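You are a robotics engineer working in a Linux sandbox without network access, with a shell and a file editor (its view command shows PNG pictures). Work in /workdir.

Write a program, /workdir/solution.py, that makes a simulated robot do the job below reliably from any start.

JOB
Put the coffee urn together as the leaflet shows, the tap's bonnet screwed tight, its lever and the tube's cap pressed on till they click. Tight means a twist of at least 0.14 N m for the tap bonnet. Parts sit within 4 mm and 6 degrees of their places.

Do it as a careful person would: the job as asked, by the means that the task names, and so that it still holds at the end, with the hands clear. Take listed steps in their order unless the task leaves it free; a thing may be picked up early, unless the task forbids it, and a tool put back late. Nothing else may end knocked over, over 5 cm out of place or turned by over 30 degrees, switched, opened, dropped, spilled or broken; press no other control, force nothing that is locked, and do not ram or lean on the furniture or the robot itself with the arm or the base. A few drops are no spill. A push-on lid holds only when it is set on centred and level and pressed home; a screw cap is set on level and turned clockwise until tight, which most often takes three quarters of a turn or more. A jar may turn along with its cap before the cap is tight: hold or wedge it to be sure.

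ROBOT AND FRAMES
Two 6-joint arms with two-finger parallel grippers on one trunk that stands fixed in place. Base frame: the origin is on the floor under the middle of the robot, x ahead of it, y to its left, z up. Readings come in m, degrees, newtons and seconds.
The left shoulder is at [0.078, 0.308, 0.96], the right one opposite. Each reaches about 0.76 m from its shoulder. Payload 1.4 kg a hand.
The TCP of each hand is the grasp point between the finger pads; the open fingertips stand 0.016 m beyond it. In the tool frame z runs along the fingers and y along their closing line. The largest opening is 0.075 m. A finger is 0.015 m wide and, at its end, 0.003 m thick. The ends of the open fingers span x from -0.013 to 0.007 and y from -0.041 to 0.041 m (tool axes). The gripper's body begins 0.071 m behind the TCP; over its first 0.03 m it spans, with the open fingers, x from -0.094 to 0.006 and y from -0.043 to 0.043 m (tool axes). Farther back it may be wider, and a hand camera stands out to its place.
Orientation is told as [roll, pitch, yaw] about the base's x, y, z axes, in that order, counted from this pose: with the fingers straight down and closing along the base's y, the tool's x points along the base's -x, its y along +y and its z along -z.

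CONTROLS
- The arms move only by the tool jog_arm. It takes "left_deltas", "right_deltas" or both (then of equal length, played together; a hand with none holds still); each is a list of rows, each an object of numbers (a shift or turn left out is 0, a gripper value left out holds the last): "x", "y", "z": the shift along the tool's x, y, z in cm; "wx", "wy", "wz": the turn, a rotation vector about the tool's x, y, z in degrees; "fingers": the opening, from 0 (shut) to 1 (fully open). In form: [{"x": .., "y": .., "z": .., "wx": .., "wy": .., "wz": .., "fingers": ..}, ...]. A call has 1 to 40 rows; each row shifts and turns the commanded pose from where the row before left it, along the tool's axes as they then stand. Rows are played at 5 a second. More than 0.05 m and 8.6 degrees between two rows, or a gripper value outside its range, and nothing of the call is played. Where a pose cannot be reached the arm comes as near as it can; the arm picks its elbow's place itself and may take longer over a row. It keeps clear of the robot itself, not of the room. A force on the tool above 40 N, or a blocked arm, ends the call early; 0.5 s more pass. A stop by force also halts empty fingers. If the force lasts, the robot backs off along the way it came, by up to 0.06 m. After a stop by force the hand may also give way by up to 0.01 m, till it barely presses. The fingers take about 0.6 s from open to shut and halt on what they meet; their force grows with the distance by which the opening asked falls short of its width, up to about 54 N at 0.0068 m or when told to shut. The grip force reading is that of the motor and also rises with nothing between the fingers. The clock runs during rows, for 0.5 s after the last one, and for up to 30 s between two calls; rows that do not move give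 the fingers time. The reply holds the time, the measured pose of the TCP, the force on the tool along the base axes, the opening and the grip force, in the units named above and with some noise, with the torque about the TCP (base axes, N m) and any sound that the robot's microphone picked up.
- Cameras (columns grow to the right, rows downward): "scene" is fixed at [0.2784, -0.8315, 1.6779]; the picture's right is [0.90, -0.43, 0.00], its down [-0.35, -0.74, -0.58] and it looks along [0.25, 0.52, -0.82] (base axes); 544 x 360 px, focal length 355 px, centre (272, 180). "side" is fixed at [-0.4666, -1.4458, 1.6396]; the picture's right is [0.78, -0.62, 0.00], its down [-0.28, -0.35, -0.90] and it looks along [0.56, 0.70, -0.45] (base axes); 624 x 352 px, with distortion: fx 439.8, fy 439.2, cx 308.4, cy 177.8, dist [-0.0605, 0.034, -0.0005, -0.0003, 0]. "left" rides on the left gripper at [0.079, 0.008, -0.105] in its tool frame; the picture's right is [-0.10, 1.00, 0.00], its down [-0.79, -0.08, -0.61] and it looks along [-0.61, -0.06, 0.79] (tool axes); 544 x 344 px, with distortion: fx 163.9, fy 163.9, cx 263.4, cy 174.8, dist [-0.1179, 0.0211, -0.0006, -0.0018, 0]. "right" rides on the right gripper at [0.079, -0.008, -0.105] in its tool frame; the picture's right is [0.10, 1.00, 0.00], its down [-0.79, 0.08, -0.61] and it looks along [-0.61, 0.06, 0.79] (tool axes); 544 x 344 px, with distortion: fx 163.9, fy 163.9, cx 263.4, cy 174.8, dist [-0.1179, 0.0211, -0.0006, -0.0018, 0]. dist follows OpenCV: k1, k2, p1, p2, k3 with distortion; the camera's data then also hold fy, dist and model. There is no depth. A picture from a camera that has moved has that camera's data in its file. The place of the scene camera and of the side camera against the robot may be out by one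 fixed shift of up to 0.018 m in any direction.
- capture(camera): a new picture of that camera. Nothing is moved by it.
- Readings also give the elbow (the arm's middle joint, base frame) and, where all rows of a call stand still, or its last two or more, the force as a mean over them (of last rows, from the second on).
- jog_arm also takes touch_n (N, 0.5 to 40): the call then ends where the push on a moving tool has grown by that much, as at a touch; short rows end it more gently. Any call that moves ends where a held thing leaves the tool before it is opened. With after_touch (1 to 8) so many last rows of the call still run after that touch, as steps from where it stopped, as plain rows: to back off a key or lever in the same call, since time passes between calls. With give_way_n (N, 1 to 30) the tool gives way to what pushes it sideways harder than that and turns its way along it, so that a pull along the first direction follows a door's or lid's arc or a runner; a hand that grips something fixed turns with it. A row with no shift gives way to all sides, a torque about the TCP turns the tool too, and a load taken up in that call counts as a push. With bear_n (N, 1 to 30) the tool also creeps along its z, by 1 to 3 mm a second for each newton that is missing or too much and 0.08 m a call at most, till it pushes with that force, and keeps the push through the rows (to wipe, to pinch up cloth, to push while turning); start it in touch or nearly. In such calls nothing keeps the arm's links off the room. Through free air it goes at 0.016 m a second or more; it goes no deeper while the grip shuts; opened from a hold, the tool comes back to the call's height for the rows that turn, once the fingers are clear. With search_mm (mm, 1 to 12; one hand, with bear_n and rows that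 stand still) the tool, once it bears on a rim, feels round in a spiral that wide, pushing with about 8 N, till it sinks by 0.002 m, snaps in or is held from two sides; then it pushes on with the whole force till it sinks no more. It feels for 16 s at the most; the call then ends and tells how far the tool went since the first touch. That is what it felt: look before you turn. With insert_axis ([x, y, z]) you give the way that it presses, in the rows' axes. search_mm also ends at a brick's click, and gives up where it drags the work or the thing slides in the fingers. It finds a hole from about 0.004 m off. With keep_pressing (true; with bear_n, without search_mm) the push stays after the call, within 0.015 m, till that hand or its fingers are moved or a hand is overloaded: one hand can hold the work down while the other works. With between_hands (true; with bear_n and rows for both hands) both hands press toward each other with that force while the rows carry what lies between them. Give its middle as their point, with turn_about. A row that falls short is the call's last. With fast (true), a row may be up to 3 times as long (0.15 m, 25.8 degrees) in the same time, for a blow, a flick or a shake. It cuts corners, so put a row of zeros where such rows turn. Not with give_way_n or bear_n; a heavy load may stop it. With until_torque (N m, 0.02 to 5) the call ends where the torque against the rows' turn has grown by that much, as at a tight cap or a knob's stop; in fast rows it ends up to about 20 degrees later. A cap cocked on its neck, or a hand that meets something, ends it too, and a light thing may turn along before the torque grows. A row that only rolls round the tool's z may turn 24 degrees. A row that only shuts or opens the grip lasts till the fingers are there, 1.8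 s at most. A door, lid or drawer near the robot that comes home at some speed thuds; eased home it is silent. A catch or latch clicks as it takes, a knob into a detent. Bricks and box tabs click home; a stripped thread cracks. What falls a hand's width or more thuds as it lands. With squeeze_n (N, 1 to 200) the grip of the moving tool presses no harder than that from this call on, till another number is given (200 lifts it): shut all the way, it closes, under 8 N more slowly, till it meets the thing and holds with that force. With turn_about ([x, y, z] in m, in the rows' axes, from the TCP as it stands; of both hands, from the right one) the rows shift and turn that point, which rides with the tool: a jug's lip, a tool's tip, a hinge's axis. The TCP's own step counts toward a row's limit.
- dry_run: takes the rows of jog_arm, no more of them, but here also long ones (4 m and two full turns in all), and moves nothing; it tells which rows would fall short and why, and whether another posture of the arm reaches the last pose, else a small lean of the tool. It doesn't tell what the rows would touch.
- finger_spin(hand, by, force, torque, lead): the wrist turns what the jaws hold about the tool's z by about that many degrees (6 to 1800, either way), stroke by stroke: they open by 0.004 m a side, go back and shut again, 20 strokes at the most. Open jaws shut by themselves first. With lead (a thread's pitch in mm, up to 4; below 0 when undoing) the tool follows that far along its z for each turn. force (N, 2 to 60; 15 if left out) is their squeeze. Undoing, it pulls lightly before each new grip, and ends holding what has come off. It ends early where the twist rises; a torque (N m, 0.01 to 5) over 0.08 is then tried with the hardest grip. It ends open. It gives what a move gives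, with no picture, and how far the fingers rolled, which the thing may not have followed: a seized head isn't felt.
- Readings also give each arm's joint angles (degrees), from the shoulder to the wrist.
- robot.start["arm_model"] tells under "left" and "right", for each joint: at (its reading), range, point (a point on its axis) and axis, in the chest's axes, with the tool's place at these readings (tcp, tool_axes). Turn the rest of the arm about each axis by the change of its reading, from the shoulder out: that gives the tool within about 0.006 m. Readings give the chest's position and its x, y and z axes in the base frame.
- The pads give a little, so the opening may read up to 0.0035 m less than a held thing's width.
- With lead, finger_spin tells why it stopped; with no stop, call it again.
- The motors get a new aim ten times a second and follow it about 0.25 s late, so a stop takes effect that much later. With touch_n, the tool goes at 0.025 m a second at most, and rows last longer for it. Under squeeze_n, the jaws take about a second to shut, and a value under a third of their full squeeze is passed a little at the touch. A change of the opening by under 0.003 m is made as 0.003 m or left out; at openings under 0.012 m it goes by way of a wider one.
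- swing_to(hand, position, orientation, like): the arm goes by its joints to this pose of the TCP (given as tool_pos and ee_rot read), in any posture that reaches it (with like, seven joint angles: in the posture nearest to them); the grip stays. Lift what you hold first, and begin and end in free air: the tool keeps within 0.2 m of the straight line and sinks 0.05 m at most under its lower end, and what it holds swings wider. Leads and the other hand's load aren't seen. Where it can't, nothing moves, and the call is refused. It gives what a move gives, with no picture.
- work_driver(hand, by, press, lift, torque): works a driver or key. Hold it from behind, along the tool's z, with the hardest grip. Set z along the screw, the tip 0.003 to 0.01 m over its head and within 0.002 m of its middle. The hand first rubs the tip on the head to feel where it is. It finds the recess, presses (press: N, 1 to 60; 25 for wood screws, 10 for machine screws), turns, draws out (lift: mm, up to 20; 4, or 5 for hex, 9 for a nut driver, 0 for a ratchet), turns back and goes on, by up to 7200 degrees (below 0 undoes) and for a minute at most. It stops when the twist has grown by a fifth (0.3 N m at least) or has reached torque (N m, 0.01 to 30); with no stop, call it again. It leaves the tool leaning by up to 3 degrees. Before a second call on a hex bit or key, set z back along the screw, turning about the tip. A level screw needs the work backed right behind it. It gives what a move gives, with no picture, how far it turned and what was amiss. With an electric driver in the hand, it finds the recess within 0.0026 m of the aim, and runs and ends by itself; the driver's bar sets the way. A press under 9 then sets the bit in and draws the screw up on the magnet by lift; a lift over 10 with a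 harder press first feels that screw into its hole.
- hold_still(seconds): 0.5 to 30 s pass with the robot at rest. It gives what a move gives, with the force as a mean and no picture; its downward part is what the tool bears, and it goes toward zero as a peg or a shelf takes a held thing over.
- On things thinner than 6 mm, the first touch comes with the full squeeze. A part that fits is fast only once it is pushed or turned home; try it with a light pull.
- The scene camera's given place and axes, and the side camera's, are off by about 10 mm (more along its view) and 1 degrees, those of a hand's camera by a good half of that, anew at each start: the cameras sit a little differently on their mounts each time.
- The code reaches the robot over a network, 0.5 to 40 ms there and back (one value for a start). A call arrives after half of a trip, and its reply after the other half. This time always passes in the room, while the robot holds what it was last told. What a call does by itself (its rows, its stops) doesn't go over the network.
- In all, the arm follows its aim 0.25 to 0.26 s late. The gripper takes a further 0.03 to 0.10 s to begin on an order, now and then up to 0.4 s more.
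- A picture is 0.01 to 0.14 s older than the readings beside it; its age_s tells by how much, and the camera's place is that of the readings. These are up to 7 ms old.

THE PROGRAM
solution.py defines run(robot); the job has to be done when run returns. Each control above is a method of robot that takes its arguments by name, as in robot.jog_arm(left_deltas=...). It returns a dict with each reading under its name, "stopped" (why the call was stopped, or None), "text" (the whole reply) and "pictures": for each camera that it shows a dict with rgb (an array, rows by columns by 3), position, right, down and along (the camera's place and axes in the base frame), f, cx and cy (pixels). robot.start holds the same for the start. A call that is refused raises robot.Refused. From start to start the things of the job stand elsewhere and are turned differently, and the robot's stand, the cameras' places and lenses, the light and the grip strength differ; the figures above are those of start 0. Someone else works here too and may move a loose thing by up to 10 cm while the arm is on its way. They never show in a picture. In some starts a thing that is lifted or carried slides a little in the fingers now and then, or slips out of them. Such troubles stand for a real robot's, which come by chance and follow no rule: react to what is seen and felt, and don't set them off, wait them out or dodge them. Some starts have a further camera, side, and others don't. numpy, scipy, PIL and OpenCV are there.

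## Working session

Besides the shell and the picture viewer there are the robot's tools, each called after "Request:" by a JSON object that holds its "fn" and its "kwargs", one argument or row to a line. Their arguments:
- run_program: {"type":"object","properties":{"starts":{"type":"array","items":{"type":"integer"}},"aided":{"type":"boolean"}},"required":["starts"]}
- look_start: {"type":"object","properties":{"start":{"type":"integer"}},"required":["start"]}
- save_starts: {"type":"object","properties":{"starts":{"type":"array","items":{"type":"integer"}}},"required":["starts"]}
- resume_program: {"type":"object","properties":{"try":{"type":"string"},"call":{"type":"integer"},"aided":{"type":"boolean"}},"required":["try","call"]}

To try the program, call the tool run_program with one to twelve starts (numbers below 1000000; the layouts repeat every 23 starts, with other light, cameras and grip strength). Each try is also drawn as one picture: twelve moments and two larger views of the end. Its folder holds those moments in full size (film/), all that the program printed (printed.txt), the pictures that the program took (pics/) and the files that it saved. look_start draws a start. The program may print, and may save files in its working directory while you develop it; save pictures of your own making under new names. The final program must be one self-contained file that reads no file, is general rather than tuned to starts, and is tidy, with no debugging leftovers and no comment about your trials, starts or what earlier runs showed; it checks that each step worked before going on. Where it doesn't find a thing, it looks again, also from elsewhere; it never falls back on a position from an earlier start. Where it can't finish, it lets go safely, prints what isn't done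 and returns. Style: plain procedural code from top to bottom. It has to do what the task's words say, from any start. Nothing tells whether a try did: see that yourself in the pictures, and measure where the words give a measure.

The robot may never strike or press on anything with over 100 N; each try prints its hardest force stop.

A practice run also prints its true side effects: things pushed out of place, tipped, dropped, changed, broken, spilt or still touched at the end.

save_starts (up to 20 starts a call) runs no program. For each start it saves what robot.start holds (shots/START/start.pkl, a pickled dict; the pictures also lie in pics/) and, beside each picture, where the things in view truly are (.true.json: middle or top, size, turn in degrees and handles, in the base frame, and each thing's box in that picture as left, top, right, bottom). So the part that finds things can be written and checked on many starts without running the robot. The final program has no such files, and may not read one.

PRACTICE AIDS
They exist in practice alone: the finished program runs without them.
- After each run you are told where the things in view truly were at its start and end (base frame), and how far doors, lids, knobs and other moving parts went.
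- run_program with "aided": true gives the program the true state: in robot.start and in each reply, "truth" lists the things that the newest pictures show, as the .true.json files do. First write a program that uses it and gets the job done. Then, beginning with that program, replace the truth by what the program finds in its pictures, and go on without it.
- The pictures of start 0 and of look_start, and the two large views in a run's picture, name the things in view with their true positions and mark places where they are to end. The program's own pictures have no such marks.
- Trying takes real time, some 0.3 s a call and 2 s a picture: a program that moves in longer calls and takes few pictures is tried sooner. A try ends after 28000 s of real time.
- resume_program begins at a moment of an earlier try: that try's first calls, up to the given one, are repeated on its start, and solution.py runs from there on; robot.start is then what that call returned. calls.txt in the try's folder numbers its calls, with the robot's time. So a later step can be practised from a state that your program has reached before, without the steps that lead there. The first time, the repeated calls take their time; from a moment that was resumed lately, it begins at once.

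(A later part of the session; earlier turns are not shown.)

```bash
cd /workdir && ls -la . src dev && wc -l src/*.py && cat src/a_geometry.py src/b_shapes.py src/c_state.py
```

```text
.:
total 44
drwxr-xr-x  8 agent agent 4096 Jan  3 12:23 .
drwxr-xr-x 22 root  root  4096 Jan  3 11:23 ..
drwxr-xr-x  3 agent agent 4096 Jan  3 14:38 dev
-rw-r--r--  1 agent agent 1161 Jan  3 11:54 k0.py
drwxr-xr-x  2 agent agent 4096 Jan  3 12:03 pics
drwxr-xr-x 32 agent agent 4096 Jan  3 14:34 runs
drwxr-xr-x 42 agent agent 4096 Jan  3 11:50 shots
-rw-r--r--  1 agent agent  779 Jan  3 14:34 solution.py
drwxr-xr-x  2 agent agent 4096 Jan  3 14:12 src
drwxr-xr-x  3 agent agent 4096 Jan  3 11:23 start0
-rw-r--r--  1 agent agent  813 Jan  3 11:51 tab.py

dev:
total 228
drwxr-xr-x 3 agent agent  4096 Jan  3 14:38 .
drwxr-xr-x 8 agent agent  4096 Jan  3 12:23 ..
drwxr-xr-x 2 agent agent  4096 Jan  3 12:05 __pycache__
-rw-r--r-- 1 agent agent  3763 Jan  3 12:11 ba.py
-rw-r--r-- 1 agent agent  1296 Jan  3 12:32 cam.py
-rw-r--r-- 1 agent agent   819 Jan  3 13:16 dbg.py
-rw-r--r-- 1 agent agent  4481 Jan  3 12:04 dv.py
-rw-r--r-- 1 agent agent  2870 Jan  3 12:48 em.py
-rw-r--r-- 1 agent agent  1118 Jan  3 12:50 fing.py
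-rw-r--r-- 1 agent agent  1603 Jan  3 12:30 intr.py
-rw-r--r-- 1 agent agent  2984 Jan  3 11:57 kin.py
-rw-r--r-- 1 agent agent  3180 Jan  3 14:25 ks.py
-rwxr-xr-x 1 agent agent   242 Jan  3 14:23 ks.sh
-rw-r--r-- 1 agent agent  1531 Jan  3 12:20 lay.py
-rw-r--r-- 1 agent agent 33896 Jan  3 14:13 layouts.pkl
-rw-r--r-- 1 agent agent   947 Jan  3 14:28 lg.py
-rw-r--r-- 1 agent agent   147 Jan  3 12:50 load.py
-rw-r--r-- 1 agent agent   182 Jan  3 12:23 load0.py
-rw-r--r-- 1 agent agent   882 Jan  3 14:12 mk_lay.py
-rw-r--r-- 1 agent agent  1082 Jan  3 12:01 mont.py
-rw-r--r-- 1 agent agent   210 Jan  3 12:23 nomodel.py
-rw-r--r-- 1 agent agent   755 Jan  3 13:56 plot.py
-rw-r--r-- 1 agent agent 36858 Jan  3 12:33 sba.pkl
-rw-r--r-- 1 agent agent  2742 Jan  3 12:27 sba.py
-rw-r--r-- 1 agent agent   660 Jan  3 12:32 sba2.py
-rw-r--r-- 1 agent agent  3043 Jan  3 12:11 shapes.py
-rw-r--r-- 1 agent agent   536 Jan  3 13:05 sv.py
-rw-r--r-- 1 agent agent   706 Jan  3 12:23 t1.py
-rw-r--r-- 1 agent agent   256 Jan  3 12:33 t2.py
-rw-r--r-- 1 agent agent  1184 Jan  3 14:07 t3.py
-rw-r--r-- 1 agent agent   569 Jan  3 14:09 t4.py
-rw-r--r-- 1 agent agent   452 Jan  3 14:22 t5.py
-rw-r--r-- 1 agent agent   745 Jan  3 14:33 t6.py
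-rw-r--r-- 1 agent agent  1012 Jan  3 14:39 t7.py
-rw-r--r-- 1 agent agent  9400 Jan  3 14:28 tools.py
-rw-r--r-- 1 agent agent  6997 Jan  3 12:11 vis.py
-rw-r--r-- 1 agent agent  1931 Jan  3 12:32 zoom.py

src:
total 96
drwxr-xr-x 2 agent agent  4096 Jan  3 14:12 .
drwxr-xr-x 8 agent agent  4096 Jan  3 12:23 ..
-rw-r--r-- 1 agent agent  5528 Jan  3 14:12 a_geometry.py
-rw-r--r-- 1 agent agent  3722 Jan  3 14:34 b_shapes.py
-rw-r--r-- 1 agent agent  7913 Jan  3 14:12 c_state.py
-rw-r--r-- 1 agent agent 14635 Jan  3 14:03 d_vision.py
-rw-r--r-- 1 agent agent  4017 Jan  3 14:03 d_vision2.py
-rw-r--r-- 1 agent agent 10315 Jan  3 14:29 e_motion.py
-rw-r--r-- 1 agent agent  6462 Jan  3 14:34 f_survey.py
-rw-r--r-- 1 agent agent  6687 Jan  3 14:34 g_handle.py
-rw-r--r-- 1 agent agent  5370 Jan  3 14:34 h_put.py
-rw-r--r-- 1 agent agent  7028 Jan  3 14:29 i_urn.py
-rw-r--r-- 1 agent agent   829 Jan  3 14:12 j_main.py
  143 src/a_geometry.py
   53 src/b_shapes.py
  207 src/c_state.py
  240 src/d_vision.py
   78 src/d_vision2.py
  225 src/e_motion.py
  148 src/f_survey.py
  160 src/g_handle.py
  112 src/h_put.py
  113 src/i_urn.py
   26 src/j_main.py
 1505 total
"""Put the coffee urn together as the leaflet shows.

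Poses are 4 x 4 matrices in the base frame (m), angles are in degrees, and the shapes of the things are given in mm.
"""
import cv2
import numpy as np
from scipy.ndimage import maximum_filter
from scipy.spatial import ConvexHull
from scipy.spatial.transform import Rotation

TABLE = 0.74
SIDE = {"left": 1, "right": -1}
OTHER = {"left": "right", "right": "left"}
UP = np.array([0.0, 0.0, 1.0])
OPEN = 0.075
RANDOM = np.random.default_rng(1)


# ---------------------------------------------------------------- poses

def shift(x=0.0, y=0.0, z=0.0):
    x, y, z = np.broadcast_arrays(x, y, z)
    pose = np.tile(np.eye(4), x.shape + (1, 1))
    pose[..., 0, 3], pose[..., 1, 3], pose[..., 2, 3] = x, y, z
    return pose


def turn(axis, degrees):
    angle = np.radians(degrees)
    i, j = {"x": (1, 2), "y": (2, 0), "z": (0, 1)}[axis]
    pose = np.tile(np.eye(4), np.shape(angle) + (1, 1))
    pose[..., i, i] = pose[..., j, j] = np.cos(angle)
    pose[..., j, i], pose[..., i, j] = np.sin(angle), -np.sin(angle)
    return pose


def nudge(six):
    """The pose made of a shift (m) and a rotation vector (radians)."""
    pose = shift(six[..., 0], six[..., 1], six[..., 2])
    pose[..., :3, :3] = Rotation.from_rotvec(six[..., 3:]).as_matrix()
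    return pose


def apart(a, b):
    """The shift and the rotation vector, in the axes of a, that lead from a to b."""
    step = inverse(a) @ b
    return np.concatenate([step[..., :3, 3], Rotation.from_matrix(step[..., :3, :3]).as_rotvec()], -1)


def inverse(pose):
    back = np.tile(np.eye(4), pose.shape[:-2] + (1, 1))
    back[..., :3, :3] = np.swapaxes(pose[..., :3, :3], -1, -2)
    back[..., :3, 3:] = -back[..., :3, :3] @ pose[..., :3, 3:]
    return back


def carry(pose, points):
    return points @ np.swapaxes(pose[..., :3, :3], -1, -2) + pose[..., None, :3, 3]


def length(v):
    return np.linalg.norm(v, axis=-1)


def unit(v):
    return v / (length(v)[..., None] + 1e-12)


def bearing(v):
    return np.degrees(np.arctan2(v[..., 1], v[..., 0]))


def wrap(degrees):
    return (degrees + 180) % 360 - 180


def standing(x, y, yaw=0.0, z=TABLE):
    return shift(x, y, z) @ turn("z", yaw)


def pointing(heading, pitch=0.0, roll=0.0):
    """Tool axes: the camera looks toward the heading, and the fingers lean that way from straight down by the pitch."""
    return turn("z", heading) @ turn("y", 180 - np.asarray(pitch)) @ turn("z", roll)


# ---------------------------------------------------------------- arms

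LOW = np.array([-148.0, -88.0, 22.0, -88.0, 2.0, -118.0])
HIGH = np.array([173.0, 118.0, 175.0, 88.0, 178.0, 118.0])
UPPER_ARM, FOREARM, WRIST = 0.264, (0.245, 0.06), 0.074
WRIST_TO_TOOL = turn("y", 180) @ shift(0.044, 0, 0.1663)


def shoulder(hand):
    return np.array([0.06, 0.3 * SIDE[hand], 0.96])


def links(hand, q):
    """The poses of upper arm, forearm, wrist and tool for joint angles q (one set or many)."""
    s, q = SIDE[hand], np.moveaxis(np.asarray(q, float), -1, 0)
    upper = shift(*shoulder(hand)) @ turn("z", -s * q[0]) @ shift(0.02) @ turn("y", q[1])
    fore = upper @ shift(z=UPPER_ARM) @ turn("y", q[2] - 90)
    wrist = fore @ shift(FOREARM[0], 0, FOREARM[1]) @ turn("y", q[3] - 90) @ shift(z=-WRIST)
    return upper, fore, wrist, wrist @ turn("x", s * (q[4] - 90)) @ turn("z", s * q[5]) @ WRIST_TO_TOOL


def joints_for(hand, tool):
    """The joint angles at which the tool reads this pose (one or many); nan where it is too far."""
    s, flange = SIDE[hand], tool @ inverse(WRIST_TO_TOOL)
    centre = flange[..., :3, 3] - shoulder(hand)
    m = turn("z", -bearing(centre)) @ flange
    pitch = np.arctan2(m[..., 0, 2], m[..., 2, 2])
    out, up = length(centre[..., :2]) - 0.02 + WRIST * np.sin(pitch), centre[..., 2] + WRIST * np.cos(pitch)
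    fore = np.hypot(*FOREARM)
    cosine = (out ** 2 + up ** 2 - UPPER_ARM ** 2 - fore ** 2) / (2 * UPPER_ARM * fore)
    bend = np.arccos(np.where(np.abs(cosine) <= 1, cosine, np.nan))
    lift = np.arctan2(out, up) - np.arctan2(fore * np.sin(bend), UPPER_ARM + fore * np.cos(bend))
    elbow = bend + np.arctan2(FOREARM[1], FOREARM[0])
    return np.degrees(np.stack([-s * np.radians(bearing(centre)), lift, elbow, pitch + np.pi - lift - elbow,
                                np.pi / 2 - s * np.arcsin(np.clip(m[..., 1, 2], -1, 1)),
                                s * np.arctan2(m[..., 1, 0], m[..., 1, 1])], -1))


def slack(q):
    """Degrees left to the nearest joint limit."""
    return np.nan_to_num(np.minimum(q - LOW, HIGH - q).min(-1), nan=-99.0)


def hand_balls(width):
    """Balls (x, y, z, radius in the tool's axes) that make up the fingers, the gripper and the camera."""
    balls = [(79, 0, -108, 25), (45, 0, -124, 11), (20, 0, -124, 11), (-44, 0, -118, 32), (-44, 0, -148, 32)]
    balls += [(x, y, -84, 17) for x in (-78, -55, -32, -10) for y in (-28, 0, 28)] + [(-4, y, -68, 10) for y in (-36, -18, 0, 18, 36)]
    for z in (14.5, 8, 1, -7, -17, -29, -42, -55):
        half = 1.5 + 0.15 * (14.5 - z)
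        back, front = np.interp(z, [-60, -4, 16], [-65, -13, -5]), np.interp(z, [-4, 16], [7, 4])
        balls += [(x, s * (500 * width + half), z, half) for x in np.linspace(back + half, front - half, 3) for s in (-1, 1)]
    return np.array(balls) / 1000


ARM_BALLS = [np.array(b) / 1000 for b in (
    [(0, 0, z, 48) for z in (0, 66, 132, 198, 264)],
    [(x, 0, 60, 40) for x in (45, 95, 145, 195, 245)],
    [(0, 0, 0, 36), (30, 0, 0, 36), (62, 0, 0, 35), (45, 0, 45, 35)])]


# ---------------------------------------------------------------- the things

# How the inside of an edge looks against its outside: weights on the step in red, green and blue going outward.
DARK, PALE, GREY, RED, BLUE, ANY = range(6)
CUES = np.array([[1 / 3, 1 / 3, 1 / 3], [-0.7, 0, 0], [-0.8, 1.3, -0.5], [-0.8, 0.8, 0], [0, 1.5, -1.5], [0, 0, 0]], np.float32)


def tube(radius, z0, z1, bore=0.0, at=np.eye(4), **edges):
    """A round solid. Its edges that show: sides, top and bottom (against the background), lip (all the top), collar, hole."""
    return dict(at=at @ shift(z=(z0 + z1) / 2000), size=np.array([radius, radius, (z1 - z0) / 2, radius, bore or -999]) / 1000, edges=edges)


def block(half_x, half_y, z0, z1, at=np.eye(4), **edges):
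    """A square solid. Its edges that show: sides and top (against the background), lip (all the top)."""
    return dict(at=at @ shift(z=(z0 + z1) / 2000), size=np.array([half_x, half_y, (z1 - z0) / 2, 9999, -999]) / 1000, edges=edges)


def all_round(cue):
    return dict(sides=cue, top=cue, bottom=cue)


URN, BOARD, PLUNGER, SPRING, BONNET, LEVER = "coffee urn", "tap parts board", "tap plunger", "tap spring", "tap bonnet", "tap lever"
GLASS, CAP, STEM, BASKET, SPREADER, LID = "sight tube", "tube cap", "pump stem", "coffee basket", "spreader plate", "urn lid"
LEAFLET = "leaflet"
TAP, GAUGE = shift(0.165), shift(0.0705, 0.1)
ALONG_X, ALONG_Y = turn("y", 90), turn("x", -90)
URN_BODY = [tube(91.7, 257, 260.8, 86, lip=ANY), tube(88, 53, 257, 86), tube(93.4, 0, 53, sides=DARK, bottom=DARK, collar=DARK)]
SHAPES = {
    URN: URN_BODY + [tube(15.3, 73, 114, 11, at=TAP, sides=DARK, top=DARK), tube(6.5, 46.4, 66, at=TAP, sides=DARK, bottom=DARK),
                     tube(11, 66, 76, at=TAP), tube(8, 86, 152, at=shift(z=0.085) @ ALONG_X),
                     tube(11.7, 221, 246, 7, at=GAUGE), tube(11.7, 70, 97, 7, at=GAUGE)]
    + [block(12, 4, z, z + 9, at=turn("z", bearing(GAUGE[:2, 3])) @ shift(0.099)) for z in (76, 226)]
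    + [tube(5.3, -27, 27, at=shift(0, s * 0.123, 0.215) @ ALONG_X, sides=DARK) for s in (-1, 1)]
    + [tube(5.3, -18, 18, at=shift(x, s * 0.103, 0.215) @ ALONG_Y, sides=DARK) for s in (-1, 1) for x in (-0.031, 0.031)],
    BOARD: [block(110, 25, 0, 22.2, lip=PALE)],
    PLUNGER: [tube(10, 5, 18.7, sides=RED, top=RED), tube(8, 0, 5, bottom=RED), tube(4.6, 18.7, 53.5, sides=ANY, top=ANY)],
    SPRING: [tube(7.8, 0, 16, 5.5, **all_round(DARK))],
    LEVER: [tube(9.7, 0, 15.4, sides=RED, bottom=RED), block(4.3, 7.9, 15.4, 28, sides=RED), block(4.3, 9.1, 28, 40, sides=RED),
            block(4.3, 10.4, 40, 52, sides=RED, top=RED)],
    GLASS: [tube(6, 0, 175, sides=BLUE, top=BLUE)],
    BONNET: [tube(20.9, 0, 17.8, **all_round(DARK))],
    CAP: [tube(14.6, 0, 24, **all_round(DARK))],
    STEM: [tube(27.4, 0, 10.2, lip=PALE), tube(4.9, 10.2, 190, sides=ANY, top=ANY), tube(13, 110, 112.6, lip=ANY)],
    BASKET: [tube(70.6, 60, 62.7, 66, lip=GREY), tube(69.3, 2, 60, 66), tube(66, 0, 3), tube(9, 3, 70.5, 5.2, hole=DARK)],
    SPREADER: [tube(71.6, 0, 3.8, lip=PALE), tube(15.2, 3.8, 16, 9.2, hole=DARK)],
    LID: [tube(94.3, 0, 11.6, lip=GREY), tube(60, 11.6, 20), tube(30, 20, 25), tube(9, 25, 33.4), tube(16.9, 33.4, 48, **all_round(DARK))],
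    LEAFLET: [block(210, 149, -3, 0, at=shift(z=0.002) @ turn("x", 62) @ shift(0, 0.149), lip=PALE), block(210, 25, 0, 250, at=shift(0, 0.17))],
}
SEEN_IN_HAND = {BASKET: [tube(69.7, 1.5, 60, sides=ANY, bottom=ANY)]}
ON_BOARD = {PLUNGER: shift(-0.085, 0, 0.022), SPRING: shift(-0.03, 0, 0.022), LEVER: standing(0.028, 0, 90, 0.022), GLASS: shift(0.085, 0, 0.004)}
SURROUNDINGS = [block(3000, 3000, -500, 0, at=shift(z=TABLE)), block(170, 400, -500, 0, at=shift(0, 0, 0.91))]


# ---------------------------------------------------------------- what the program knows
#
# One Kalman filter holds the poses of the things together with the errors of the arms and the cameras. Every
# picture corrects both, so the arms grow more exact as they work.

NOW = {}      # the robot, its newest readings and joint angles, the filter's covariance
POSE = {}     # name -> pose in the axes of what carries it
ON = {}       # name -> the thing or hand that carries it; None for the room
BENT = {}     # "<hand> joints", "<hand> sag" -> six joint errors in degrees
HELD = {}     # hand -> thing
SLOTS = list(SHAPES) + ["scene camera", "side camera"] + [f"{hand} {part}" for hand in SIDE for part in ("base", "joints", "sag", "drift", "camera")]
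SLOT = {name: slice(6 * k, 6 * k + 6) for k, name in enumerate(SLOTS)}


class Trouble(Exception):
    """A step did not work."""


class Missing(Trouble):
    """The thing named is not where it was thought to be."""


def doubt(across, up, tilt, spin):
    """The covariance of a pose from its standard deviations in mm and degrees."""
    return np.diag(np.r_[np.array([across, across, up]) / 1000, np.radians([tilt, tilt, spin])] ** 2)


DRIFT = doubt(0.8, 0.8, 0.15, 0.15)


def set_doubt(name, covariance):
    NOW["doubt"][SLOT[name], :] = NOW["doubt"][:, SLOT[name]] = 0
    NOW["doubt"][SLOT[name], SLOT[name]] = covariance


def add_doubt(name, covariance):
    NOW["doubt"][SLOT[name], SLOT[name]] += covariance


def believe(name, pose, covariance, on=None):
    POSE[name], ON[name] = pose, on
    set_doubt(name, covariance)


def doubt_the_robot():
    """Forget how well the arms and cameras are known."""
    for hand in SIDE:
        set_doubt(f"{hand} base", doubt(7, 4, 0.8, 0.3))
        set_doubt(f"{hand} joints", np.diag(np.square([0.7, 0.8, 0.8, 2.5, 2.5, 3.5])))
        set_doubt(f"{hand} sag", np.eye(6) * 0.5 ** 2)
        set_doubt(f"{hand} drift", DRIFT)
        set_doubt(f"{hand} camera", doubt(4, 5, 0.6, 0.6))


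def call(control, **arguments):
    reply = getattr(NOW["robot"], control)(**arguments)
    if "left_tool_pos" in reply:
        take_readings(reply)
    NOW["clicks"] += any(line.startswith("heard") and ("snap" in line or "click" in line) for line in reply["text"].splitlines())
    return reply


def take_readings(reply):
    NOW["reading"] = reply
    for hand in SIDE:
        q = joints_for(hand, read_tool(hand))
        set_angles(hand, q if q[2] > 30 else np.delete(reading(hand, "joint angles"), 2))


def set_angles(hand, q):
    """The arm stands at q now. What was learnt of its local error fades with the way it has come."""
    keep, slot = np.exp(-length(q - NOW.get(hand, q)) / 40), SLOT[f"{hand} drift"]
    POSE[f"{hand} drift"] = nudge(keep * apart(np.eye(4), POSE[f"{hand} drift"]))
    NOW["doubt"][slot, :] *= keep
    NOW["doubt"][:, slot] *= keep
    add_doubt(f"{hand} drift", (1 - keep ** 2) * DRIFT)
    NOW[hand] = q


def reading(hand, name):
    return np.array(NOW["reading"][f"{hand}_{name}"], float)


def read_tool(hand):
    roll, pitch, yaw = reading(hand, "ee_rot")
    return shift(*reading(hand, "tool_pos")) @ turn("z", yaw) @ turn("y", pitch) @ turn("x", roll) @ turn("y", 180)


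def angles(hand):
    return NOW[hand]


def opening(hand):
    return float(reading(hand, "gripper_width"))


def levers(q):
    """How the six sag figures bend the six joints at angles q."""
    a = np.radians(q)
    upper, fore, wrist = np.sin(a[..., 1]), np.sin(a[..., 1] + a[..., 2]), np.sin(a[..., 1] + a[..., 2] + a[..., 3])
    matrix = np.zeros(a.shape + (6,))
    for k, (joint, lever) in enumerate([(1, upper), (1, fore), (2, fore), (2, wrist), (3, wrist), (4, np.cos(a[..., 4]))]):
        matrix[..., joint, k] = lever
    return matrix


def true_tool(hand, q):
    """Where the tool truly is when the joints read q."""
    bent = q + BENT[f"{hand} joints"] + levers(q) @ BENT[f"{hand} sag"]
    return POSE[f"{hand} base"] @ shift(*-shoulder(hand)) @ links(hand, bent)[3] @ POSE[f"{hand} drift"]


def tool_pose(hand):
    return true_tool(hand, angles(hand))


def aim(hand, tool):
    """The joint readings at which the tool truly has this pose (one or many); nan where it is too far."""
    q = joints_for(hand, shift(*shoulder(hand)) @ inverse(POSE[f"{hand} base"]) @ tool @ inverse(POSE[f"{hand} drift"])) - BENT[f"{hand} joints"]
    return q - levers(q) @ BENT[f"{hand} sag"]


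def as_read(hand, tool):
    """The pose to command so that the tool truly gets this one."""
    q = aim(hand, tool)
    return links(hand, q)[3] if np.isfinite(q).all() else tool @ inverse(tool_pose(hand)) @ read_tool(hand)


def pose_of(name):
    if name is None:
        return np.eye(4)
    return tool_pose(name) if name in SIDE else pose_of(ON[name]) @ POSE[name]


def adjoint(pose):
    matrix = np.kron(np.eye(2), pose[:3, :3])
    matrix[:3, 3:] = np.cross(pose[:3, 3], pose[:3, :3].T).T
    return matrix


def influence(name):
    """How the errors in the filter move this thing, camera or tool, in its own axes."""
    matrix = np.zeros((6, 6 * len(SLOTS)))
    if name in SIDE:
        q, tool = angles(name), tool_pose(name)
        by_joint = apart(tool, true_tool(name, q + 0.01 * np.eye(6))).T / 0.01
        matrix[:, SLOT[f"{name} base"]] = adjoint(inverse(tool) @ POSE[f"{name} base"])
        matrix[:, SLOT[f"{name} joints"]], matrix[:, SLOT[f"{name} sag"]] = by_joint, by_joint @ levers(q)
        matrix[:, SLOT[f"{name} drift"]] = np.eye(6)
    elif name is not None:
        matrix = adjoint(inverse(POSE[name])) @ influence(ON[name])
        matrix[:, SLOT[name]] += np.eye(6)
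    return matrix


def relative(origin, name):
    """The pose of one against the other, and how the errors in the filter move it."""
    pose = inverse(pose_of(origin)) @ pose_of(name)
    return pose, influence(name) - adjoint(inverse(pose)) @ influence(origin)


def hand_over(name, carrier):
    """From now on the thing moves with this hand or thing."""
    change = np.eye(6 * len(SLOTS))
    POSE[name], change[SLOT[name]] = relative(carrier, name)
    ON[name], NOW["doubt"] = carrier, change @ NOW["doubt"] @ change.T


def correct(origin, name, measured, weight, ahead=0.0):
    """Take in a measurement of one against the other, given as a pose and a small step ahead of it.
    The weight is the inverse of its covariance and may be singular."""
    done = np.zeros(6 * len(SLOTS))
    for _ in range(3):
        pose, matrix = relative(origin, name)
        gain = NOW["doubt"] @ matrix.T @ np.linalg.solve(weight @ matrix @ NOW["doubt"] @ matrix.T + np.eye(6), weight)
        step = gain @ (matrix @ done - apart(measured, pose) + ahead) - done
        done += step
        for key in POSE:
            POSE[key] = POSE[key] @ nudge(step[SLOT[key]])
        for key in BENT:
            BENT[key] = BENT[key] + step[SLOT[key]]
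    NOW["doubt"] -= gain @ matrix @ NOW["doubt"]
    NOW["doubt"] = (NOW["doubt"] + NOW["doubt"].T) / 2


def camera_place(picture):
    pose = shift(*picture["position"])
    pose[:3, :3] = Rotation.from_matrix(np.c_[picture["right"], picture["down"], picture["along"]]).as_matrix()
    return pose


def begin(robot):
    for store in (NOW, POSE, ON, BENT, HELD):
        store.clear()
    NOW.update(robot=robot, clicks=0, doubt=np.zeros((6 * len(SLOTS),) * 2))
    for hand in SIDE:
        POSE[f"{hand} base"], POSE[f"{hand} drift"] = shift(*shoulder(hand)), np.eye(4)
        BENT[f"{hand} joints"], BENT[f"{hand} sag"] = np.zeros(6), np.zeros(6)
    take_readings(robot.start)
    for camera, picture in robot.start["pictures"].items():
        if camera in SIDE:
            POSE[f"{camera} camera"], ON[f"{camera} camera"] = inverse(read_tool(camera)) @ camera_place(picture), camera
        elif f"{camera} camera" in SLOT:
            believe(f"{camera} camera", camera_place(picture), doubt(13, 18, 1, 1))
    doubt_the_robot()
```

```bash
cd /workdir && cat src/d_vision.py src/d_vision2.py
```

```text
# ---------------------------------------------------------------- edges in pictures

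def project(picture, points):
    """Pixels of points given in the camera's axes; far outside the picture for what it cannot see."""
    depth = np.maximum(points[..., 2], 1e-3)
    x, y = points[..., 0] / depth, points[..., 1] / depth
    k1, k2, p1, p2, k3 = map(float, picture.get("dist", np.zeros(5)))
    r = np.minimum(x * x + y * y, 9)
    scale = 1 + r * (k1 + r * (k2 + r * k3))
    u = (x * scale + 2 * p1 * x * y + p2 * (r + 2 * x * x)) * picture["f"] + (picture["cx"] - 0.5)
    v = (y * scale + 2 * p2 * x * y + p1 * (r + 2 * y * y)) * picture.get("fy", picture["f"]) + (picture["cy"] - 0.5)
    return np.clip(np.stack([u, v], -1), -9000, 9000)


def colours(image, pixels):
    flat = pixels.reshape(-1, 2).astype(np.float32)
    grid = np.resize(flat, (len(flat) // 1000 + 1, min(len(flat), 1000) or 1, 2))
    values = cv2.remap(image, grid, None, cv2.INTER_LINEAR)
    return values.reshape((-1,) + image.shape[2:])[:len(flat)].reshape(pixels.shape[:-1] + image.shape[2:])


def edge_samples(solids, spacing):
    """Points on the edges of solids. Each has a place, a direction and the normals of the two faces that meet there.
    A point on a round side has the axis as its place, and a radius: it goes round with the eye."""
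    rows, (ex, ey, ez) = [], np.eye(3)

    def add(solid, cue, place, along, first, second, outward, rule, radius=0.0):
        place = np.atleast_2d(place)
        vectors = [np.broadcast_to(v, place.shape) @ solid["at"][:3, :3].T for v in (along, first, second, outward)]
        rows.append([carry(solid["at"], place)] + vectors + [np.full(len(place), v) for v in (cue, rule, radius)])

    def spread(half):
        count = int(np.clip(2 * half / spacing, 2, 40))
        return ((np.arange(count) + 0.5) / count * 2 - 1)[:, None] * half

    for solid in solids:
        hx, hy, hz, radius, bore = solid["size"]
        for kind, cue in solid["edges"].items():
            rule, end = {"lip": "always", "hole": "always", "collar": "facing"}.get(kind, "contour"), -ez if kind == "bottom" else ez
            if radius < 1 and kind == "sides":
                for side in (-1, 1):
                    add(solid, cue, spread(hz) * ez, ez, ex, ex, 0 * ez, "always", side * radius)
            elif radius < 1:
                r = bore if kind == "hole" else radius
                around = np.linspace(0, 2 * np.pi, int(np.clip(2 * np.pi * r / spacing, 10, 90)), endpoint=False)[:, None]
                out = np.cos(around) * ex + np.sin(around) * ey
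                add(solid, cue, r * out + hz * end, np.cross(ez, out), out, end, {"always": out, "facing": ez}.get(rule, out + end), rule)
            else:
                for out, along, a, b in ((ex, ey, hx, hy), (ey, -ex, hy, hx), (-ex, -ey, hx, hy), (-ey, ex, hy, hx)):
                    if kind == "sides":
                        add(solid, cue, a * out + b * along + spread(hz) * ez, ez, out, along, out + along, rule)
                    else:
                        add(solid, cue, a * out + spread(b) * along + hz * end, along, out, end, out + end * (rule == "contour"), rule)
    return dict(zip(("place", "along", "first", "second", "outward", "cue", "rule", "radius"), map(np.concatenate, zip(*rows))))


def finger_edges(width):
    """The inner and outer edges of the fingertips and their ends, in the tool's axes."""
    lines = [((-6, 0, 10), (-34, 0, -29), (-1, -1, 0), 12), ((5, 4, 13), (6, 7.9, -10), (1, 1, 0), 10), ((4.8, 0.8, 16), (4.8, 2.2, 16), (0, 0, 1), 3)]
    rows = []
    for a, b, outward, count in lines:
        for side in (-1, 1):
            place = (np.linspace(a, b, count) + [0, 500 * width, 0]) * [1, side, 1] / 1000
            along, out = np.tile(unit(place[-1] - place[0]), (count, 1)), np.tile(np.multiply(outward, [1.0, side, 1]), (count, 1))
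            rows.append([place, along, out, out, out] + [np.full(count, v) for v in (DARK, "always", 0.0)])
    return dict(zip(("place", "along", "first", "second", "outward", "cue", "rule", "radius"), map(np.concatenate, zip(*rows))))


def outline(samples, poses):
    """The edge points of a thing at these poses in the camera's axes: their places in the thing's axes, the outward
    direction square to the edge and the line of sight, and whether the edge shows."""
    sight = inverse(poses)[..., None, :3, 3].astype(np.float32) - samples["place"].astype(np.float32)
    along, radius = samples["along"].astype(np.float32), samples["radius"][:, None].astype(np.float32)
    toward = sight - (sight * along).sum(-1, keepdims=True) * along
    cosine = np.minimum(np.abs(radius) / (length(toward)[..., None] + 1e-9), 1)
    toward = unit(toward)
    square = np.cross(along, toward)
    out = cosine * toward + np.sign(radius) * np.sqrt(1 - cosine ** 2) * square
    first, second = (sight * samples["first"]).sum(-1) > 0, (sight * samples["second"]).sum(-1) > 0
    shows = np.where(samples["rule"] == "contour", first != second, (samples["rule"] == "always") | first)
    outward = square * np.sign((square * (out + samples["outward"].astype(np.float32))).sum(-1, keepdims=True))
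    return samples["place"].astype(np.float32) + np.abs(radius) * out, outward, shows


def contrast(step, level, cue):
    """How well a step in colour across an edge agrees with the cue."""
    return np.where(cue == ANY, length(step) / 2.5, (step * CUES[cue]).sum(-1)) / (level + 30)


def edge_scores(picture, samples, poses, reach):
    """For each pose and edge point, -0.5 to 1 for how well an edge within reach (pixels) agrees; whether it is in the
    clear part of the picture; and whether it faces the camera."""
    places, outward, faces = outline(samples, poses)
    poses = poses.astype(np.float32)
    points = carry(poses, places)
    across = outward @ np.swapaxes(poses[..., :3, :3], -1, -2) * (length(points)[..., None] * np.float32(reach / picture["f"]))
    pixels = project(picture, points - across), project(picture, points + across)
    inner, outer = (colours(picture["soft" if np.mean(reach) > 2 else "fine"], p) for p in pixels)
    shows = faces & (colours(picture["clear"], pixels[0]) > 250) & (colours(picture["clear"], pixels[1]) > 250)
    return np.clip(contrast(outer - inner, (inner + outer).mean(-1) / 2, samples["cue"]) / 0.22, -0.5, 1), shows, faces


def hidden(solids, eye, points):
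    """Which points lie behind one of the solids, seen from the eye."""
    back, size = solids
    start = carry(back, eye[None])
    way = carry(back, points) - start
    way = np.where(np.abs(way) < 1e-9, 1e-9, way)
    a, b = (-size[:, None, :3] - start) / way, (size[:, None, :3] - start) / way
    near, far = np.maximum(np.minimum(a, b).max(-1), 0), np.minimum(np.maximum(a, b).min(-1), 1 - 0.003 / length(way))
    square, middle = (way[..., :2] ** 2).sum(-1), -(way[..., :2] * start[..., :2]).sum(-1)
    middle /= square
    miss = (start[..., :2] ** 2).sum(-1) - square * middle ** 2
    outer, inner = (np.sqrt(np.maximum(np.maximum(size[:, k, None], 0) ** 2 - miss, 0) / square) for k in (3, 4))
    near, far = np.maximum(near, middle - outer), np.minimum(far, middle + outer)
    return ((near < far) & ((near < middle - inner) | (far > middle + inner))).any(0)


def unhidden(picture, name, samples, pose):
    """Which edge points no thing or arm hides, for a pose of the thing in the camera's axes."""
    if name in SIDE:
        return np.ones(len(samples["cue"]), bool)
    places, outward, _ = outline(samples, pose)
    points, camera = carry(pose, places + 0.0005 * outward), pose_of(picture["camera"])
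    others = {other: pose_of(other) for other in SHAPES if other in POSE and other != name}
    arms = [solid for hand in SIDE if ON[picture["camera"]] != hand for solid in arm_solids(hand, angles(hand))]
    return ~hidden(solids_of({**others, name: camera @ pose}, arms), camera[:3, 3], carry(camera, points))


def blank(picture, clear, corners, grow):
    """Blank out what lies between these points, given in the camera's axes."""
    points = np.concatenate([np.linspace(a, corners, 4).reshape(-1, 3) for a in corners[::len(corners) // 12 + 1]] + [corners])
    points = points[points[:, 2] > 0.3 * length(points)]
    if len(points):
        hull = cv2.convexHull(np.round(project(picture, points)).astype(np.int32))
        cv2.fillConvexPoly(clear, hull, 0)
        cv2.polylines(clear, [hull], True, 0, 2 * grow)


def mask_the_hand(picture):
    """Blank out the picture's border and the camera's own gripper."""
    picture["clear"] = np.pad(np.full(np.subtract(picture["rgb"].shape[:2], 6), 255, np.uint8), 3)
    if ON[picture["camera"]] in SIDE:
        finger = np.array([(5, 0, 16), (-4, 0, 16), (5, 3, 16), (6, 16, -32), (6, 24, -50), (6, 24, -76), (-62, 0, -58), (6, 0, -70)])
        finger = finger + [0, 500 * picture["width"], 0]
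        body = [(x, y, z) for x in (-94, 6) for y in (-46, 46) for z in (-60, -105)] + [(-15, y, -135) for y in (-30, 30)]
        for corners in (finger, finger * [1, -1, 1], np.array(body)):
            blank(picture, picture["clear"], carry(inverse(POSE[picture["camera"]]), corners / 1000), 2)


def prepare(camera, picture):
    """A picture, with all that is needed to read it now or later."""
    image = picture["rgb"].astype(np.float32)
    picture = dict(picture, camera=f"{camera} camera", angles={hand: angles(hand) for hand in SIDE}, width=opening(camera) if camera in SIDE else 0,
                   fine=cv2.GaussianBlur(image, (0, 0), 0.6), soft=cv2.GaussianBlur(image, (0, 0), 1.4))
    mask_the_hand(picture)
    return picture


def photograph(camera):
    return prepare(camera, call("capture", camera=camera)["pictures"][camera])


def motion_in_picture(picture, pose, places):
    """The pixels of points on a thing, and how they move with small shifts and turns of the thing."""
    pixels = project(picture, carry(pose @ nudge(np.r_[np.zeros((1, 6)), 1e-5 * np.eye(6)]), places.astype(float)))
    return pixels[0], np.moveaxis(pixels[1:] - pixels[0], 0, -1) / 1e-5


def nearest_edges(picture, pixels, normals, cue, reach):
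    """How far along each normal the edge lies (pixels), and its strength."""
    steps = np.arange(-reach - 1.5, reach + 1.6, 0.5)
    line = pixels[:, None] + steps[:, None] * normals[:, None]
    profile = sum(colours(picture["fine"], line + k * normals[:, None, ::-1] * [-1, 1]) for k in (-0.8, 0, 0.8)) / 3
    strength = contrast(profile[:, 2:] - profile[:, :-2], profile.mean((1, 2))[:, None], cue[:, None])
    peak = (strength[:, 1:-1] >= strength[:, 2:]) & (strength[:, 1:-1] > strength[:, :-2])
    merit = peak * np.clip(strength[:, 1:-1], 0, 0.25) ** 0.7 * np.exp(-0.5 * (steps[2:-2] / (0.8 * reach)) ** 2)
    best = merit.argmax(1)
    before, at, after = (strength[np.arange(len(best)), best + k] for k in range(3))
    found = merit.max(1) > 0
    return found * (steps[2:-2][best] + 0.25 * (before - after) / np.minimum(before - 2 * at + after, -1e-9)), found * at


def fit(picture, name, expected, covariance, solids=None):
    """Fit the edges of a thing (or of a hand's fingers) to a picture, near its expected pose in the camera's axes.
    Gives the measured pose, its weight, the share of the edge points that agree and their number; None if too little shows."""
    if name in SIDE:
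        samples = finger_edges(picture["width"])
        picture = dict(picture, clear=np.full_like(picture["clear"], 255))
    else:
        solids = solids or SHAPES[name]
        gap = min(length(carry(expected, np.array([s["at"][:3, 3] for s in solids]))))
        samples = edge_samples(solids, 2.5 * max(gap, 0.1) / picture["f"])
    prior = np.linalg.inv(covariance + doubt(0.01, 0.01, 0.001, 0.001))

    def showing(pose):
        keep = edge_scores(picture, samples, pose, 1)[1]
        keep = keep & unhidden(picture, name, samples, pose) if keep.any() else keep
        return {key: value[keep] for key, value in samples.items()}

    best, cloud, part = np.zeros(6), covariance, showing(expected)
    for round_ in range(6):
        if len(part["cue"]) < 8:
            return None
        motion = motion_in_picture(picture, expected @ nudge(best), outline(part, expected)[0])[1]
        spread = np.sqrt(np.einsum("nij,jk,nik->n", motion, cloud, motion).mean())
        if spread < 1.0:
            break
        few = {key: value[::len(value) // 70 + 1] for key, value in part.items()}
        guesses = np.r_[[best], RANDOM.multivariate_normal(best, cloud * 1.5, int(np.clip(200 * spread, 300, 2500)), check_valid="ignore")]
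        scores, shows, _ = edge_scores(picture, few, expected @ nudge(guesses), np.clip(spread / 2.5, 1.3, 4))
        order = np.argsort(-(scores * shows).mean(1) + 0.006 * np.einsum("ki,ij,kj->k", guesses, prior, guesses))
        elite = guesses[order[:15]]
        best, cloud = elite[0], 0.35 * (elite - elite[0]).T @ (elite - elite[0]) / 15 + 0.06 * cloud
        part = showing(expected @ nudge(best)) if round_ < 2 else part

    for reach in (3.5, 2.5, 2):
        pose = expected @ nudge(best)
        part = showing(pose)
        if len(part["cue"]) < 8:
            return None
        places, outward, _ = outline(part, pose)
        pixels, motion = motion_in_picture(picture, pose, places)
        normals = unit(np.einsum("nij,nj->ni", motion[..., :3], part["along"]))[:, ::-1] * [-1, 1]
        normals *= np.sign(np.einsum("ni,nij,nj->n", normals, motion[..., :3], outward))[:, None]
        offset, strength = nearest_edges(picture, pixels, normals, part["cue"], reach)
        # The seventh unknown lets all edges lie a little too far out or in, as blur makes them.
        slope = np.c_[np.einsum("ni,nij->nj", normals, motion), np.ones(len(offset))]
        step, pull = np.zeros(7), np.diag([0.0] * 6 + [1 / 0.35 ** 2])
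        for _ in range(4):
            weights = np.clip((strength - 0.025) / 0.08, 0, 1) / (1 + ((offset - slope @ step) / (reach / 3)) ** 2) / (0.25 + len(offset) / 100)
            normal = (slope.T * weights) @ slope + pull
            step = np.linalg.solve(normal + np.pad(prior, (0, 1)), (slope.T * weights) @ offset - np.r_[prior @ best, 0])
        best = apart(expected, pose @ nudge(step[:6]))
    weight = normal[:6, :6] - np.outer(normal[6, :6], normal[6, :6]) / normal[6, 6]
    loose = np.linalg.solve(normal + np.pad(prior, (0, 1)) * 1e-3, (slope.T * weights) @ (offset - slope @ step))
    agree = (np.abs(offset - slope @ step) < 1.0) & (strength > 0.035)
    return dict(pose=expected @ nudge(best), ahead=loose[:6], weight=weight, share=agree.mean(), count=len(agree), surprise=best @ prior @ best)


# ---------------------------------------------------------------- finding and following the things

def recall(picture):
    """Let the filter's arms stand as they did when the picture was taken."""
    for hand in SIDE:
        set_angles(hand, picture["angles"][hand])


def trial(picture, name, solids=None, looser=1.0):
    """Fit a thing where the filter expects it."""
    expected, matrix = relative(picture["camera"], name)
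    return fit(picture, name, expected, looser ** 2 * matrix @ NOW["doubt"] @ matrix.T, solids)


def accept(picture, name, found):
    weight = np.linalg.solve(found["weight"] @ doubt(0.2, 0.2, 0.1, 0.1) + np.eye(6), found["weight"])
    correct(picture["camera"], name, found["pose"], weight, found["ahead"])


def observe(picture, name, solids=None):
    """Correct the filter by a thing in a picture. True if it was seen, False if it should show but doesn't, else None."""
    found = trial(picture, name, solids)
    if found is None:
        return None
    if found["share"] < 0.55 or found["surprise"] > 25:
        return False
    accept(picture, name, found)
    return True


def unexplained(picture, name):
    """The picture with the arms and all other known things blanked out."""
    clear, back = picture["clear"].copy(), inverse(pose_of(picture["camera"]))
    solids = [(pose_of(other), solid) for other in SHAPES if other in POSE and other != name for solid in SHAPES[other]]
    solids += [(np.eye(4), solid) for hand in SIDE if ON[picture["camera"]] != hand for solid in arm_solids(hand, angles(hand))]
    for pose, solid in solids:
        blank(picture, clear, carry(back @ pose, skin(solid)), 1)
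    return dict(picture, clear=clear)


def likeness(picture, solids, poses, step):
    """For each pose in the room: the share of the edges that agree with the picture, and the share that is in view."""
    seen, result = (inverse(pose_of(picture["camera"])) @ poses).astype(np.float32), np.zeros((2, len(poses)))
    samples = edge_samples(solids, 0.006)
    middle = carry(seen, samples["place"].mean(0)[None])[:, 0]
    chosen = np.flatnonzero(colours(np.ones_like(picture["clear"]), project(picture, middle)) > 0)
    for count, share in ((14, 1.0), (70, 0.08)):
        few = {key: value[np.linspace(0, len(value) - 1, count).astype(int)] for key, value in samples.items()}
        chosen = chosen[np.argsort(-result[0, chosen])[:int(share * len(chosen)) + 300]]
        result[0] = 0
        for part in np.array_split(chosen, len(chosen) // 2000 + 1) if len(chosen) else ():
            reach = np.clip(0.7 * step * picture["f"] / length(middle[part]), 1.6, 5)[:, None, None]
            scores, shows, faces = edge_scores(picture, few, seen[part], reach)
            result[:, part] = np.array([(scores * shows).sum(1), shows.sum(1)]) / (faces.sum(1) + 1)
    return result


def seek(name, pictures, solids, step, yaws=(0.0,), blur=0.012, height=TABLE):
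    """The few poses in reach at which the solids, standing upright, agree best with the pictures."""
    grid = np.stack(np.meshgrid(np.arange(-0.1, 1.0, step), np.arange(-1.05, 1.05, step), yaws, indexing="ij"), -1)
    near = np.min([length(grid[..., :2] - shoulder(hand)[:2]) for hand in SIDE], 0)
    free = (near > 0.15) & (near < (0.95 if name == LEAFLET else 0.85))
    poses = standing(*grid[free].T, height)
    agree, view, sharp = np.zeros((3,) + free.shape)
    for picture in pictures:
        recall(picture)
        maps = np.zeros((2,) + free.shape)
        maps[:, free] = likeness(unexplained(picture, name), solids, poses, step)
        size = 2 * int(round(blur / step)) + 1
        agree, view, sharp = agree + maximum_filter(maps[0], (size, size, 1)), view + maps[1], sharp + maps[0]
    merit = ((0.8 * agree + 0.2 * sharp) / (view + 1.5))[free]
    best, least = [], max(0.2, 0.7 * merit.max())
    while merit.max() > least and len(best) < 4:
        best.append(poses[merit.argmax()])
        merit[length(poses[:, :2, 3] - best[-1][:2, 3]) < 0.04] = 0
    return best
```

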